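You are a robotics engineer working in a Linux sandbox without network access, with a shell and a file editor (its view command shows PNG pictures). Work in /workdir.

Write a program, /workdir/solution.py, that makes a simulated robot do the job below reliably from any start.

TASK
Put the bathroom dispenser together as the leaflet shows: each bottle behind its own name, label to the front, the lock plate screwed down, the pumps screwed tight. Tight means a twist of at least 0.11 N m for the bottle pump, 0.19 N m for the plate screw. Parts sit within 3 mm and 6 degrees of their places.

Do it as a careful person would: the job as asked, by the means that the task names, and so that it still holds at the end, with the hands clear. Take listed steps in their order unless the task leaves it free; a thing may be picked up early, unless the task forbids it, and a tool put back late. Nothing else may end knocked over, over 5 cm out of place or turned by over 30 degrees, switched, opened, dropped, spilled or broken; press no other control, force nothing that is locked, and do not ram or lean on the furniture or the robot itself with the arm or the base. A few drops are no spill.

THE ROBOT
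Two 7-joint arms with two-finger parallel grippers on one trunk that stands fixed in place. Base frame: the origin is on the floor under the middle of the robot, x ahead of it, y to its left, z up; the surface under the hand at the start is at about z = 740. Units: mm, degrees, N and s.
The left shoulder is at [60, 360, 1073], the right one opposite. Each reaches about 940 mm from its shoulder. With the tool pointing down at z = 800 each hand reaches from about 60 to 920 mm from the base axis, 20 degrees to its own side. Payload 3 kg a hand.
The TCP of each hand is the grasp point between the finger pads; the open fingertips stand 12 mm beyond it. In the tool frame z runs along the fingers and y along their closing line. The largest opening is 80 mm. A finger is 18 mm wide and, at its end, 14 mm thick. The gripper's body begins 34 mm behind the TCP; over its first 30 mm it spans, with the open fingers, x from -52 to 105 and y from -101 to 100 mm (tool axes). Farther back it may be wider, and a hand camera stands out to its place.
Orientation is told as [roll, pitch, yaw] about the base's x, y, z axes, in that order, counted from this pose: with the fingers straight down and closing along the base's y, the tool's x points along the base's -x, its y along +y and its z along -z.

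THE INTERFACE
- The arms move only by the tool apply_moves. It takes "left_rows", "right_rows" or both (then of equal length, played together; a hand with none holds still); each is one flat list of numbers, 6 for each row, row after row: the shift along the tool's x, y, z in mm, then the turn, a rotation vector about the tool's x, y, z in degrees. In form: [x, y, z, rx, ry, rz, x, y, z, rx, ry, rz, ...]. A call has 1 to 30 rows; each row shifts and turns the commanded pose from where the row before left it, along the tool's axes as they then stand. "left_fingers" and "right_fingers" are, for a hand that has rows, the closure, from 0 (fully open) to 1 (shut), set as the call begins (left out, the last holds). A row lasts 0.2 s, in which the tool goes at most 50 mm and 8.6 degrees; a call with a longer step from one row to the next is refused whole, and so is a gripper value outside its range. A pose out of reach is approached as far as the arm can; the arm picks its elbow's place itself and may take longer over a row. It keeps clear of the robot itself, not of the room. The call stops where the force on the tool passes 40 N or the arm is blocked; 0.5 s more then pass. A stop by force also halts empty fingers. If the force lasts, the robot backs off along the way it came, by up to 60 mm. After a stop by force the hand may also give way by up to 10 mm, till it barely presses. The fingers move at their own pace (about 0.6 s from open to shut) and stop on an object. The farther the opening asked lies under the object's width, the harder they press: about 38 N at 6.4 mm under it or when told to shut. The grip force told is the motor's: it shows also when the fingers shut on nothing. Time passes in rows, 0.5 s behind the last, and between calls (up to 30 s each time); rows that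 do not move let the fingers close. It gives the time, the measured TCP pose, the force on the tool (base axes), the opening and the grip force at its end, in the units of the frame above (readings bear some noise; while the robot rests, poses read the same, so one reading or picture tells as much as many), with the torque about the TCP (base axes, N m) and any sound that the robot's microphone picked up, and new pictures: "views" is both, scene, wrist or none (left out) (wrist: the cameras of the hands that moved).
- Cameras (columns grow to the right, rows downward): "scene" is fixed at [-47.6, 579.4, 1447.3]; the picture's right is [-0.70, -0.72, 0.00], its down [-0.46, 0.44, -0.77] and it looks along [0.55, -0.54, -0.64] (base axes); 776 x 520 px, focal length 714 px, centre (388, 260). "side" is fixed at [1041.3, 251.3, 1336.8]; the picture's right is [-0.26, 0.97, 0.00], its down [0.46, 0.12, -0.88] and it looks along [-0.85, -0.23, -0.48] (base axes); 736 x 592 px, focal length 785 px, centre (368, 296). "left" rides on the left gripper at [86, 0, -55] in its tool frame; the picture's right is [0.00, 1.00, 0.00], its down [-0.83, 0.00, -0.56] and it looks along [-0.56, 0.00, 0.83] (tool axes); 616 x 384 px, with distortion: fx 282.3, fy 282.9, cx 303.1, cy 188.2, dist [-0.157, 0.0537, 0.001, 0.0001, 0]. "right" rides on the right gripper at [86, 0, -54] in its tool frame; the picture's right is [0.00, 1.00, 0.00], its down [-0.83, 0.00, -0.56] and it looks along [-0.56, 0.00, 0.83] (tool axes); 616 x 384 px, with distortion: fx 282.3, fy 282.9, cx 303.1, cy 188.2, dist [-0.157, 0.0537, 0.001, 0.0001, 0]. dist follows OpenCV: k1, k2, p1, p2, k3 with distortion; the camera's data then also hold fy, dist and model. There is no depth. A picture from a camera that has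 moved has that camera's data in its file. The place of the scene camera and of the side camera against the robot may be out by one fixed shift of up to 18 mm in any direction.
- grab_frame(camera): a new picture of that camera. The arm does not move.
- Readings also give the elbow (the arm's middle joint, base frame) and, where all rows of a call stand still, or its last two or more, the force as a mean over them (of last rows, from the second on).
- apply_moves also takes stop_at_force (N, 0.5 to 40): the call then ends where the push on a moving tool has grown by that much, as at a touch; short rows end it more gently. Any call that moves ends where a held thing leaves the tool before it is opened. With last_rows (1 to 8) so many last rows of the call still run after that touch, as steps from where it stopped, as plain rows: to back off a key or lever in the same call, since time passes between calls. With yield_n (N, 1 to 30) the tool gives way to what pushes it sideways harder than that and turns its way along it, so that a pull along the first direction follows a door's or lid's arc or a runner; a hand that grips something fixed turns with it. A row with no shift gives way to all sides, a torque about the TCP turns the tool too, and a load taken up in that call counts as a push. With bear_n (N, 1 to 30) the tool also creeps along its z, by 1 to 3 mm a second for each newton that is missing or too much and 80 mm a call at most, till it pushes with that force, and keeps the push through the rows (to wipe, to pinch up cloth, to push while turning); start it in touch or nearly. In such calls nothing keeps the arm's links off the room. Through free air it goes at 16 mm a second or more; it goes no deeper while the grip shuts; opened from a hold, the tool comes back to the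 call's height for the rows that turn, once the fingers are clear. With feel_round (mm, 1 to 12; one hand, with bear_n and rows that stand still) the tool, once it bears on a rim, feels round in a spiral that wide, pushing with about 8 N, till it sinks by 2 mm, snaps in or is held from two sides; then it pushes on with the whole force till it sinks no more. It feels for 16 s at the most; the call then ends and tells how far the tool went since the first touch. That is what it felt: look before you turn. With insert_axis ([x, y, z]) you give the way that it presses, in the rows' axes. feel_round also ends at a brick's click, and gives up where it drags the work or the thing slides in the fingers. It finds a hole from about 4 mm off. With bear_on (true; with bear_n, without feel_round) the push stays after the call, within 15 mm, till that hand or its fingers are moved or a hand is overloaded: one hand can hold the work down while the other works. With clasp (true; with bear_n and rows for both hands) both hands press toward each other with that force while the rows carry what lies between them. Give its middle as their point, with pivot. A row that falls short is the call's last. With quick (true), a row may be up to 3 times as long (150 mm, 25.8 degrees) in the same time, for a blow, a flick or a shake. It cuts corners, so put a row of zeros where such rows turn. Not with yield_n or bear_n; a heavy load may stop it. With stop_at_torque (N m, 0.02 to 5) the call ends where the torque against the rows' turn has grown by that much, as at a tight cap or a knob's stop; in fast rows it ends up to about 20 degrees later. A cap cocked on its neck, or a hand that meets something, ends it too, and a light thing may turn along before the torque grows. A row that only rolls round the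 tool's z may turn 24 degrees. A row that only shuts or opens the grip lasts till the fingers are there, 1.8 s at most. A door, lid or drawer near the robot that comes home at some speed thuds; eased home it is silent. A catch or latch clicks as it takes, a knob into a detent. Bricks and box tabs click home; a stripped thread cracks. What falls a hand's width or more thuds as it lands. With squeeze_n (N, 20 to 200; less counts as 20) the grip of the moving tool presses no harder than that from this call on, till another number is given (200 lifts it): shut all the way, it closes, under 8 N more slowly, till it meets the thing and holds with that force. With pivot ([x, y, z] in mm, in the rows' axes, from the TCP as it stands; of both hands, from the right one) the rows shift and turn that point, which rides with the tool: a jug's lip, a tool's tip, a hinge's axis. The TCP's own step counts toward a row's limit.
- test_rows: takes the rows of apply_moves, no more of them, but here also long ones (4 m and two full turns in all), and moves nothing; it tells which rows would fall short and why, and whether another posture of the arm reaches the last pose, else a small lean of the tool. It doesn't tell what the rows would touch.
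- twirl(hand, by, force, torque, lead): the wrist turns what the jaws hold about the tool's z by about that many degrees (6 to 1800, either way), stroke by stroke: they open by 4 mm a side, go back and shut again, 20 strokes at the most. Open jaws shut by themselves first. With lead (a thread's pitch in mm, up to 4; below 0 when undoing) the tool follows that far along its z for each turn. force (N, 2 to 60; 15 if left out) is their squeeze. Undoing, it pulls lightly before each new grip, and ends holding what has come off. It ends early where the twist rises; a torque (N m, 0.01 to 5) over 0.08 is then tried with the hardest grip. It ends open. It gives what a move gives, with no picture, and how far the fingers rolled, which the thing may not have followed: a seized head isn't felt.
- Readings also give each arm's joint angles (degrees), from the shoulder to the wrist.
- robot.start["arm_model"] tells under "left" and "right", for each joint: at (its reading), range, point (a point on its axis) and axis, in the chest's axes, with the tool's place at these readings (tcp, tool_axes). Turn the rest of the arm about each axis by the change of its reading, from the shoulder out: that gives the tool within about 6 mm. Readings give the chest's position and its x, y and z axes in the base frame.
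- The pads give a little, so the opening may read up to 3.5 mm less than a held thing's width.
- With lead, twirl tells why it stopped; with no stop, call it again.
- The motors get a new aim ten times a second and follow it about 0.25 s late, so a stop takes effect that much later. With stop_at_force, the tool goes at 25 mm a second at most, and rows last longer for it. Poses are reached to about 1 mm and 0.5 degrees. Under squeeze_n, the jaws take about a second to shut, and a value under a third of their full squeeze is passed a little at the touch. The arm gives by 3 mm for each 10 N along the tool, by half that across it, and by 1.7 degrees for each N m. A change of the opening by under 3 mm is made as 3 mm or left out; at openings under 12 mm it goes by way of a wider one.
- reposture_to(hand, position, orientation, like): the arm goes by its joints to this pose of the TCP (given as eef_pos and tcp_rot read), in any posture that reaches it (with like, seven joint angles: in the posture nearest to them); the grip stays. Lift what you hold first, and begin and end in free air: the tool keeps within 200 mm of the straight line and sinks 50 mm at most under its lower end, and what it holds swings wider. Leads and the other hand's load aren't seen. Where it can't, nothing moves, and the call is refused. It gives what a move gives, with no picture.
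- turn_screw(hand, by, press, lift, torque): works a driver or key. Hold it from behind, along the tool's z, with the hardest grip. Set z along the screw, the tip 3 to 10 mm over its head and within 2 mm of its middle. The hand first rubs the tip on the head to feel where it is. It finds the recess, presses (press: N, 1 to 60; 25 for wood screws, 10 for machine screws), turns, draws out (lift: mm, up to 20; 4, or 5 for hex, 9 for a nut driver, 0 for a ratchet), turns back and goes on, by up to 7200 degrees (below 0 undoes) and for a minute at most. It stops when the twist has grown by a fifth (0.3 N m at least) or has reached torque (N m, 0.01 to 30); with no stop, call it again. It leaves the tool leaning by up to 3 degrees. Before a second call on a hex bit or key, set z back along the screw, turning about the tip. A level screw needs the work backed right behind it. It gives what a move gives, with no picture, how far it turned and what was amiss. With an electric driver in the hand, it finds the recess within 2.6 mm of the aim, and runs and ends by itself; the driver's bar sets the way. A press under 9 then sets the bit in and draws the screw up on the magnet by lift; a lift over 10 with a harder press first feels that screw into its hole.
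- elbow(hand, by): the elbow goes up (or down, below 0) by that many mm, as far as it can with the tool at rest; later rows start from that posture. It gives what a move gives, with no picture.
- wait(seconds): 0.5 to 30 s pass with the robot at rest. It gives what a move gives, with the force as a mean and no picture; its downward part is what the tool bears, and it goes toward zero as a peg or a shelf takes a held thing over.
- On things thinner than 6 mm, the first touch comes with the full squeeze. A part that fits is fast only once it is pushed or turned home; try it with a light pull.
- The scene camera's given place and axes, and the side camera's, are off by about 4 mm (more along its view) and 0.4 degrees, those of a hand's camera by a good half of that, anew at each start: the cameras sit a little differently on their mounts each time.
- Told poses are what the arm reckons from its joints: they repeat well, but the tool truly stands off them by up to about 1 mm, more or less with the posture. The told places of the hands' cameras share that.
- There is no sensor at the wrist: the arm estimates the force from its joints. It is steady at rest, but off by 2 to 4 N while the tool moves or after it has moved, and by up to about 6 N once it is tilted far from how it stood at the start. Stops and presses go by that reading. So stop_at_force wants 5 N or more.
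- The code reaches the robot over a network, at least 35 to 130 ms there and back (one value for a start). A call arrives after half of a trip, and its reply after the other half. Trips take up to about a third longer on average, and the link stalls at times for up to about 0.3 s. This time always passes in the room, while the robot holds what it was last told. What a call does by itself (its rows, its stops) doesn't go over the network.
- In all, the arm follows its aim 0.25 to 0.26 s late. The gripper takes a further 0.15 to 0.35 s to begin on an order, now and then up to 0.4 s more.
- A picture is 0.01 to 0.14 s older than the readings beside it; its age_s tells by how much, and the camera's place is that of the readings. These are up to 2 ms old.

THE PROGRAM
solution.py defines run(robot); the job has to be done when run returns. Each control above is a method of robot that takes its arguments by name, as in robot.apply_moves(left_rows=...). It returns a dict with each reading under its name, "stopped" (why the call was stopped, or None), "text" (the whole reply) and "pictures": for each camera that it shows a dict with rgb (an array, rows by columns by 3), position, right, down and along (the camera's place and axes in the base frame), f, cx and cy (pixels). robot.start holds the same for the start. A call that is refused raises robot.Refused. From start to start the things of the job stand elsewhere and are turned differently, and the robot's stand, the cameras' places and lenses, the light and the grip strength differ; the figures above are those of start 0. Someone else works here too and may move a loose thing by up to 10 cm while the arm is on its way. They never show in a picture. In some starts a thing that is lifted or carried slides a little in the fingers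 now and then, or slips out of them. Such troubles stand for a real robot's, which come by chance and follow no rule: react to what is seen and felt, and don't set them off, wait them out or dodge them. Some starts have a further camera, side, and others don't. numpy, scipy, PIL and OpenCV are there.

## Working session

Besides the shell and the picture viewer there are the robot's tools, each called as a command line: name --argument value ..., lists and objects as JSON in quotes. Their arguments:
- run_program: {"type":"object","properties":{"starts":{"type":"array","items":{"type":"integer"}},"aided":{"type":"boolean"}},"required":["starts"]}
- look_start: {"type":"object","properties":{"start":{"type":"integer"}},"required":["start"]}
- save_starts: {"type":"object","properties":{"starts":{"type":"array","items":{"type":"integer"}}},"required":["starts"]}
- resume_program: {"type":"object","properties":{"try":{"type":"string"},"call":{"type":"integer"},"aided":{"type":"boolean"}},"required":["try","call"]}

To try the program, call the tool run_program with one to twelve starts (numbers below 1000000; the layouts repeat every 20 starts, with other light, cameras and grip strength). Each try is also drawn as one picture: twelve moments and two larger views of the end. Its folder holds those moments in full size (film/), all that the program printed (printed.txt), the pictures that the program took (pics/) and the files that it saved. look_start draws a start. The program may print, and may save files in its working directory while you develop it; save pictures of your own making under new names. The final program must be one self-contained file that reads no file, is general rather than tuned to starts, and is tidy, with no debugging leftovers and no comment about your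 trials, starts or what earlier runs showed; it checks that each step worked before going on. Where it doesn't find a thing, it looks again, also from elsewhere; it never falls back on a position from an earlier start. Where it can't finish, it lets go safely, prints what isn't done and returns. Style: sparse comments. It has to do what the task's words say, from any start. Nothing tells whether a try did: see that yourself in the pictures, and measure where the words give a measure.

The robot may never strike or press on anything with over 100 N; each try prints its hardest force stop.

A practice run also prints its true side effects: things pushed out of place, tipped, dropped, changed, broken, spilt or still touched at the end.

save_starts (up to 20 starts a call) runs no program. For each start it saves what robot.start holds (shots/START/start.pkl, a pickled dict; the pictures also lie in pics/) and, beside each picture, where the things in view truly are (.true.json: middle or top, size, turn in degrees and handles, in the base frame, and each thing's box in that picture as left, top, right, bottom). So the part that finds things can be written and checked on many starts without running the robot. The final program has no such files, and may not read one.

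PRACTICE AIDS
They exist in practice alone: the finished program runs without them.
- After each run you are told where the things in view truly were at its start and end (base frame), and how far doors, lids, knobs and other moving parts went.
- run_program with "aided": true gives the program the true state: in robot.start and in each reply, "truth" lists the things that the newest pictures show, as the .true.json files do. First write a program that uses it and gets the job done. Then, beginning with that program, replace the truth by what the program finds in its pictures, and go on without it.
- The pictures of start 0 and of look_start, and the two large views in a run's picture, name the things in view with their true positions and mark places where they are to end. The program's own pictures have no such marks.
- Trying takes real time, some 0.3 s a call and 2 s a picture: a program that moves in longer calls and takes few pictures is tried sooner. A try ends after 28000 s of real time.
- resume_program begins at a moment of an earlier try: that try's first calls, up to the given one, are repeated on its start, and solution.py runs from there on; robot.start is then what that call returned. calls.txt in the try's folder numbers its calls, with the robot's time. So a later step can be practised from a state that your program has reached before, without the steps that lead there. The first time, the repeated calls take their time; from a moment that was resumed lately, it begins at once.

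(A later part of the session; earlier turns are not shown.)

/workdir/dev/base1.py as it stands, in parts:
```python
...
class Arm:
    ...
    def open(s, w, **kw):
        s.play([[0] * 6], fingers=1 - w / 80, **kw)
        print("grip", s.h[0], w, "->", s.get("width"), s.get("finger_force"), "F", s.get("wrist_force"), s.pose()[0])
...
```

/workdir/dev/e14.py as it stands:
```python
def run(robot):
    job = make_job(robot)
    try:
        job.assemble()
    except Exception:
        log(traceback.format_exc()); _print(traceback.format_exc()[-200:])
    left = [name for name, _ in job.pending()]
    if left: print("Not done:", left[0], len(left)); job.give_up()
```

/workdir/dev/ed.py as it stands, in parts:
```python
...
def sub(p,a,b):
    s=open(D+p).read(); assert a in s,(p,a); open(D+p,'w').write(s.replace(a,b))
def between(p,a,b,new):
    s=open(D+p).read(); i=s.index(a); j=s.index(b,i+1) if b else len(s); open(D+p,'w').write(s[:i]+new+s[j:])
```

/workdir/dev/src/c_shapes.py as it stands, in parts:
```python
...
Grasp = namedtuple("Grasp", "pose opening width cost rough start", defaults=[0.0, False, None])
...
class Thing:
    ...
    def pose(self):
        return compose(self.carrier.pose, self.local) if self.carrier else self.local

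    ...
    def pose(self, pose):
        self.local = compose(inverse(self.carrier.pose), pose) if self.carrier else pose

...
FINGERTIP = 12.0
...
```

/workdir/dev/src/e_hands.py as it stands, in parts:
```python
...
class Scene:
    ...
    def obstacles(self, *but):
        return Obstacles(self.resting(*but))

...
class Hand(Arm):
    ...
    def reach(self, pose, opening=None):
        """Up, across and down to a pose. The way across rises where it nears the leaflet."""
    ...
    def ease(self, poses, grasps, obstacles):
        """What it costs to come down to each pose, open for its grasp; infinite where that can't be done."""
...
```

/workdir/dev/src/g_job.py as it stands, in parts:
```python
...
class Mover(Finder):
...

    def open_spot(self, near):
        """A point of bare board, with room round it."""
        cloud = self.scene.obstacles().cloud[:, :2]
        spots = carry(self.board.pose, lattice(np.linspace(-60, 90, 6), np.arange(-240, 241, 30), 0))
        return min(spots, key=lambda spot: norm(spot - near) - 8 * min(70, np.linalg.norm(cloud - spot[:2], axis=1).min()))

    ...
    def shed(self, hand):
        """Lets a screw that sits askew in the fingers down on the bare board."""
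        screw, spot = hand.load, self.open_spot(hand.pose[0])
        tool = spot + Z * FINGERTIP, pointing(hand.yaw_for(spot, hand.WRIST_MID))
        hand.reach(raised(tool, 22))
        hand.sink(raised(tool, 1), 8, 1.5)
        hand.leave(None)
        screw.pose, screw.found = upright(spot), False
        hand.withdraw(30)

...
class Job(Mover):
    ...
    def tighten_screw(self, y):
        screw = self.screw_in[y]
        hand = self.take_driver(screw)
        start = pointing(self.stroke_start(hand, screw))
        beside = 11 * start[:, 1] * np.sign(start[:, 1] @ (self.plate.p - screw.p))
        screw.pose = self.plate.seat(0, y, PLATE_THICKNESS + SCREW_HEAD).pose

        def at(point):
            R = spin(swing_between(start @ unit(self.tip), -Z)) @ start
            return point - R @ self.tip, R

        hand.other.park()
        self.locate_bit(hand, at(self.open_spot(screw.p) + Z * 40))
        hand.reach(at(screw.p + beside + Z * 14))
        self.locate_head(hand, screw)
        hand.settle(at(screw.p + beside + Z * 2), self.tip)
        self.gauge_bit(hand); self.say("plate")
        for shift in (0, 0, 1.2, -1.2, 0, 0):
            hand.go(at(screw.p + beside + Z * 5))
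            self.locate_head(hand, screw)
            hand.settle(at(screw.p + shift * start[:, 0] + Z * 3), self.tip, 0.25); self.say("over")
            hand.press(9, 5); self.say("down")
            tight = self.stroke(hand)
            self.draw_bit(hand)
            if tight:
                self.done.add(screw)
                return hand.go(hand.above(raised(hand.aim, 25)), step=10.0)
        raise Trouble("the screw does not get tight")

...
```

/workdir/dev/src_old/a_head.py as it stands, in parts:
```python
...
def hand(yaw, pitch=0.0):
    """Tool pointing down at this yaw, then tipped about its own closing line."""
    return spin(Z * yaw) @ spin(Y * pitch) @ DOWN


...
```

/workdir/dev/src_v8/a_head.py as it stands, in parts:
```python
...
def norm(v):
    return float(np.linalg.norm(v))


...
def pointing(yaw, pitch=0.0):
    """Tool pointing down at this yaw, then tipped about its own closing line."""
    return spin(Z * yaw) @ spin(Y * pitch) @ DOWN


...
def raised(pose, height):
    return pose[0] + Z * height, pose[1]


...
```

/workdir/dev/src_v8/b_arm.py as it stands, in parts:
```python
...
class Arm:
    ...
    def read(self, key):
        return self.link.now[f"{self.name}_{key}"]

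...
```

```bash
cd /workdir; sed -n 9,43p dev/mock.py
```

```text
NOTES=[]; CUR=dict(step='')
class Mock:
    class Refused(Exception): pass
    def __init__(s,n):
        s.start=pickle.load(open(f'/workdir/shots/{n}/start.pkl','rb')); s.now=dict(s.start); s.job=None; s.width={}; s.strokes=0; s.seen={}
    def note(s,key,value):
        key=(CUR['step'],key)
        if value<s.seen.get(key,(1e9,))[0]: s.seen[key]=(value,)
    def reposture_to(s,hand,position,orientation,like):
        s.now.update({hand+'_eef_pos':position,hand+'_tcp_rot':orientation,hand+'_joint angles':like,'stopped':None}); return dict(s.now)
    def twirl(s,hand,by,force,lead):
        p=s.now[hand+'_eef_pos']; s.now[hand+'_eef_pos']=[p[0],p[1],p[2]-lead*by/360]; return dict(s.now)
    def apply_moves(s,**a):
        h=s.job.left if 'left_rows' in a else s.job.right; n=h.name; rows=np.reshape(a[n+'_rows'],(-1,6)); p,R=h.pose; pivot=vec(*a.get('pivot',(0,0,0)))
        q=np.array([s.now[n+'_joint angles']]); text=''
        if n+'_fingers' in a: s.now[n+'_width']=80*(1-a[n+'_fingers']) if a[n+'_fingers']<1 else s.width.get(n,0)
        obs=[(t,Obstacles([t])) for t in s.job.scene.resting()]
        other=Obstacles([h.other.body])
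        for r in rows:
            if not r.any(): continue
            if norm(r[:3])>50 or (norm(r[3:])>8.6 and (norm(r[3:5])>0 or abs(r[5])>24)): raise s.Refused('row too long %s'%r)
            T=R@spin(r[3:]); p,R=p+R@(r[:3]+pivot)-T@pivot,T
            seed=np.array([h.seed(p,R)]); seed[0,6]=h.wrist_angle(p,R,q[0,6])
            Q,room,elb=h.chain.solve(np.array([p,p]),np.array([R,R]),np.vstack([seed,q]),15)
            k=0 if room[0]>5 and abs(Q[0]-q[0]).max()<40 else 1 if room[1]>=0 else 0
            q=Q[k:k+1]
            if 'bear_n' in a and 'pivot' not in a: p=p-Z*r[5]/120
            if room.max()<2: s.note(n+' reach',room.max())
            for part in h.parts((p,R)):
                for t,o in obs:
                    if t.name=='floor' or norm(t.middle-part.p)<420:
                        g=o.clearance(part.model,part.pose) if part.model is not (h.load and h.load.model) or 'stop_at_force' not in a else 9
                        if g<0 and t is not CUR.get('target'): s.note('%s %s hits %s'%(n,'load' if h.load and part.model is h.load.model else 'hand',t.name),g)
            g=other.clearance(gripper(round(h.width)),(p,R))
            if g<25: s.note('hands near',g)
```

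```bash
cd /workdir; cat > /tmp/ed2.py <<'E'
exec(open('/workdir/dev/ed.py').read())
sub('g_job.py','def open_spot(self, near):\n        """A point of bare board, with room round it."""','def open_spot(self):\n        """A point of bare board near its middle, with room round it."""')
sub('g_job.py','norm(spot - near) - 8','norm(spot - self.board.p) - 8')
sub('g_job.py','self.open_spot(screw.p)','self.open_spot()')
between('g_job.py','        screw, spot = hand.load, self.open_spot(hand.pose[0])','        hand.reach(raised(tool, 22))','''        screw, spot = hand.load, self.open_spot()
        tools = [(spot + Z * FINGERTIP, pointing(yaw)) for yaw in range(0, 360, 30)]
        tool = tools[np.argmin(hand.ease([raised(tool, 1) for tool in tools], [Grasp(None, 30, 0)] * len(tools), self.scene.obstacles()))]
''')
E
python3 /tmp/ed2.py; dev/res.sh 044_start37 269
```

```text
2537 solution.py
```

```bash
cd /workdir; dev/mk.sh dev/src/dbg.py dev/e14.py
```

```text
2536 solution.py
```

run_program --starts '[37,44,60,70]' --aided true

```text
start 37: the program ran to its end; ended at 1511 s after 659 calls; force stops 0; side effects: none; picture: runs/046_start37/film.png
truly, at the start (base frame, mm): shampoo dispenser bottle middle [503.0, 300.0, 817.0], turned -90.0 degrees; shower gel dispenser bottle middle [661.0, 290.0, 817.0], turned 111.0 degrees; lotion dispenser bottle middle [568.0, 205.0, 817.0], turned -90.0 degrees; lock plate middle [558.0, 0.0, 764.0], turned -90.0 degrees; bottle pump middle [501.0, -205.0, 823.0], turned -90.0 degrees; bottle pump middle [541.0, -295.0, 823.0], turned -90.0 degrees; bottle pump middle [631.0, -225.0, 823.0], turned -90.0 degrees; plate screw middle [491.0, 178.0, 754.0], turned -86.0 degrees; plate screw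 middle [478.0, 85.0, 762.0], turned -90.0 degrees; cross screwdriver middle [478.0, -60.0, 765.0], turned -90.0 degrees; dispenser holder middle [663.0, 0.0, 811.0], turned -90.0 degrees; dispenser job board middle [578.0, 0.0, 800.0], turned -90.0 degrees; dispenser leaflet middle [838.0, -4.0, 873.0], turned -91.0 degrees
truly, at the end (base frame, mm): shampoo dispenser bottle middle [662.0, 70.0, 829.0], turned -91.0 degrees; shower gel dispenser bottle middle [661.0, 0.0, 829.0], turned -91.0 degrees; lotion dispenser bottle middle [660.0, -70.0, 829.0], turned -91.0 degrees; lock plate middle [662.0, 1.0, 875.0], turned -90.0 degrees; bottle pump middle [501.0, -204.0, 823.0], turned -91.0 degrees; bottle pump middle [541.0, -294.0, 823.0], turned -103.0 degrees; bottle pump middle [631.0, -226.0, 823.0], turned -90.0 degrees; plate screw middle [663.0, 122.0, 873.0], turned 94.0 degrees; plate screw middle [660.0, -122.0, 873.0], turned 170.0 degrees
Could not put in the right screw: the right arm was stopped: stopped in row 3 (right hand): the held thing left the tool; the commanded pose is now the measured one.
Could not put in the right screw: the screw is not where it was.
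Could not tighten the right screw: the screwdriver's bit is not where it was.
Could not tighten the right screw: the screwdriver's bit is not where it was.
Could not tighten the right screw: the screwdriver's bit is not where it was.
Could not tighten the right screw: the screwdriver's bit is not where it was.
Could not tighten the right screw: the screwdriver's bit is not where it was.
Could not tighten the right screw: the screwdriver's bit is not where it was.
Could not tighten the right screw: the screwdriver's bit is not where it was.
Could not take stock: the right arm was stopped: stopped in row 5 (right hand): the held thing left the tool; the commanded pose is now the measured one.
Could not tighten the right screw: the screwdriver's bit is not where it was.
Not done: tighten the right screw 10

start 44: the program ran to its end; ended at 498 s after 327 calls; force stops 0; side effects: none; picture: runs/046_start44/film.png
truly, at the start (base frame, mm): shampoo dispenser bottle middle [303.0, 300.0, 817.0], turned -90.0 degrees; shower gel dispenser bottle middle [455.0, 308.0, 817.0], turned -112.0 degrees; lotion dispenser bottle middle [356.0, 224.0, 817.0], turned 163.0 degrees; lock plate middle [358.0, 0.0, 764.0], turned -90.0 degrees; bottle pump middle [301.0, -205.0, 823.0], turned -90.0 degrees; bottle pump middle [345.0, -266.0, 764.0], turned -79.0 degrees; bottle pump middle [431.0, -225.0, 823.0], turned -90.0 degrees; plate screw middle [263.0, 207.0, 753.0], turned 87.0 degrees; dispenser leaflet middle [640.0, -24.0, 873.0], turned -91.0 degrees; dispenser holder middle [463.0, 0.0, 811.0], turned -90.0 degrees; dispenser job board middle [378.0, 0.0, 800.0], turned -90.0 degrees
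truly, at the end (base frame, mm): shampoo dispenser bottle middle [463.0, 70.0, 829.0], turned -90.0 degrees; shower gel dispenser bottle middle [463.0, 0.0, 829.0], turned -90.0 degrees; lotion dispenser bottle middle [463.0, -70.0, 829.0], turned -90.0 degrees; lock plate middle [463.0, 0.0, 875.0], turned -90.0 degrees; bottle pump middle [301.0, -205.0, 823.0], turned -90.0 degrees; bottle pump middle [345.0, -266.0, 764.0], turned -79.0 degrees; bottle pump middle [431.0, -225.0, 823.0], turned -90.0 degrees; plate screw middle [334.0, -45.0, 753.0], turned 54.0 degrees; plate screw middle [388.0, -38.0, 758.0], turned -95.0 degrees
Could not put in the right screw: the right arm was stopped: stopped in row 11 (right hand): the held thing left the tool; the commanded pose is now the measured one.
Could not put in the right screw: the right arm was stopped: out of reach.
Could not take stock: the left arm was stopped: out of reach.
Could not take stock: the left arm was stopped: out of reach.
Could not take stock: the left arm was stopped: out of reach.
Could not take stock: the left arm was stopped: out of reach.
Could not take stock: the left arm was stopped: out of reach.
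Could not take stock: the left arm was stopped: out of reach.
Could not take stock: the left arm was stopped: out of reach.
Could not take stock: the left arm was stopped: out of reach.
Not done: put in the right screw 11

start 60: the program ran to its end; ended at 1238 s after 578 calls; force stops 1, the hardest at 40 N; side effects: none; picture: runs/046_start60/film.png
truly, at the start (base frame, mm): shampoo dispenser bottle middle [353.0, 350.0, 817.0], turned -90.0 degrees; shower gel dispenser bottle middle [498.0, 340.0, 817.0], turned -90.0 degrees; lotion dispenser bottle middle [431.0, 248.0, 817.0], turned 115.0 degrees; lock plate middle [408.0, 50.0, 764.0], turned -90.0 degrees; bottle pump middle [351.0, -155.0, 823.0], turned -90.0 degrees; bottle pump middle [391.0, -190.0, 764.0], turned 63.0 degrees; bottle pump middle [501.0, -144.0, 765.0], turned -65.0 degrees; plate screw middle [328.0, 195.0, 762.0], turned -90.0 degrees; plate screw middle [328.0, 135.0, 762.0], turned -90.0 degrees; dispenser leaflet middle [690.0, 59.0, 873.0], turned -90.0 degrees; cross screwdriver middle [328.0, -10.0, 765.0], turned -90.0 degrees; dispenser holder middle [513.0, 50.0, 811.0], turned -90.0 degrees; dispenser job board middle [428.0, 50.0, 800.0], turned -90.0 degrees
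truly, at the end (base frame, mm): shampoo dispenser bottle middle [510.0, 121.0, 829.0], turned -89.0 degrees; shower gel dispenser bottle middle [510.0, 51.0, 829.0], turned -89.0 degrees; lotion dispenser bottle middle [510.0, -20.0, 829.0], turned -90.0 degrees; lock plate middle [511.0, 51.0, 875.0], turned -90.0 degrees; bottle pump middle [351.0, -155.0, 823.0], turned -90.0 degrees; bottle pump middle [391.0, -190.0, 764.0], turned 63.0 degrees; bottle pump middle [501.0, -144.0, 765.0], turned -65.0 degrees; plate screw middle [511.0, -72.0, 873.0], turned 162.0 degrees
Could not tighten the right screw: the screwdriver's bit is not where it was.
Could not tighten the right screw: the screwdriver's bit is not where it was.
Could not tighten the right screw: the screwdriver's bit is not where it was.
Could not tighten the right screw: the left arm was stopped: stopped in row 6 (left hand): the held thing left the tool; the commanded pose is now the measured one.
Could not tighten the right screw: the screwdriver's bit is not where it was.
Could not tighten the right screw: the screwdriver's bit is not where it was.
Could not tighten the right screw: the screwdriver's bit is not where it was.
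Could not tighten the right screw: the screwdriver's bit is not where it was.
Not done: tighten the right screw 10

start 70: the program ran to its end; ended at 1178 s after 548 calls; force stops 0; side effects: none; picture: runs/046_start70/film.png
truly, at the start (base frame, mm): shampoo dispenser bottle middle [366.0, 266.0, 817.0], turned -163.0 degrees; shower gel dispenser bottle middle [498.0, 240.0, 817.0], turned -90.0 degrees; lotion dispenser bottle middle [400.0, 158.0, 817.0], turned -26.0 degrees; lock plate middle [408.0, -50.0, 764.0], turned -90.0 degrees; bottle pump middle [351.0, -255.0, 823.0], turned -90.0 degrees; bottle pump middle [395.0, -316.0, 764.0], turned -94.0 degrees; bottle pump middle [481.0, -275.0, 823.0], turned -90.0 degrees; plate screw middle [338.0, 137.0, 753.0], turned 128.0 degrees; plate screw middle [354.0, 50.0, 753.0], turned 142.0 degrees; dispenser leaflet middle [685.0, -50.0, 873.0], turned -90.0 degrees; dispenser holder middle [513.0, -50.0, 811.0], turned -90.0 degrees; cross screwdriver middle [328.0, -110.0, 765.0], turned -90.0 degrees; dispenser job board middle [428.0, -50.0, 800.0], turned -90.0 degrees
truly, at the end (base frame, mm): shampoo dispenser bottle middle [510.0, 26.0, 829.0], turned -91.0 degrees; shower gel dispenser bottle middle [508.0, -44.0, 829.0], turned -91.0 degrees; lotion dispenser bottle middle [507.0, -114.0, 829.0], turned -91.0 degrees; lock plate middle [508.0, -43.0, 875.0], turned -91.0 degrees; bottle pump middle [351.0, -255.0, 823.0], turned -90.0 degrees; bottle pump middle [395.0, -316.0, 764.0], turned -94.0 degrees; bottle pump middle [481.0, -275.0, 823.0], turned -90.0 degrees; plate screw middle [511.0, 78.0, 874.0], turned 166.0 degrees; plate screw middle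 [505.0, -166.0, 873.0], turned -46.0 degrees
Could not put in the left screw: the screw is not where it was.
Could not put in the left screw: no hand can get at the screw.
Could not put in the left screw: the screw does not stay in its hole.
Could not put in the left screw: the screw was not gripped well.
Could not put in the left screw: the screw was not gripped well.
Could not put in the left screw: the screw was not gripped well.
Could not put in the left screw: the screw was not gripped well.
Could not put in the left screw: the screw was not gripped well.
Not done: put in the left screw 10
```

```bash
cd /workdir; ls runs | tail -8; wc -l dev/src/*; cat dev/t34.py; cat dev/e14.py; cat dev/mk.sh
```

```text
044_start44
044_start58
044_start60
045_start37
046_start37
046_start44
046_start60
046_start70
   108 dev/src/a_head.py
   195 dev/src/b_arm.py
   352 dev/src/c_shapes.py
   337 dev/src/d_vision.py
   144 dev/src/dbg.py
   461 dev/src/e_hands.py
   232 dev/src/f_finder.py
   699 dev/src/g_job.py
  2528 total
# crops round the bit: run view ...
exec(open('/workdir/dev/lab.py').read())
_mo=model_of
def model_of(n): return BIT if n=='bit' else _mo(n)
ims=[]
for a in sys.argv[1:]:
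    run,n=a.split(':'); n=int(n); F=fits(run); f=[f for f in F if f['name']=='bit' and n in f['views']][-1]
    v=load(run,n,f['error']); v.moving.clear(); t=Thing(BIT,f['after'],'bit')
    for things in ([],[t]): ims.append(draw(v,things,sc=5,crop=t.at(0,0,-18),size=(200,330),text='%d %.2f'%(n,f['match']),gain=1.2))
grid(ims,6,'m1.png')
def run(robot):
    job = make_job(robot)
    try:
        job.assemble()
    except Exception:
        log(traceback.format_exc()); _print(traceback.format_exc()[-200:])
    left = [name for name, _ in job.pending()]
    if left: print("Not done:", left[0], len(left)); job.give_up()
#!/bin/bash
# builds solution.py: sources, then the given extra files
cd /workdir; cat dev/src/[a-z]_*.py "$@" > solution.py; python3 -m py_compile solution.py && wc -l solution.py
```

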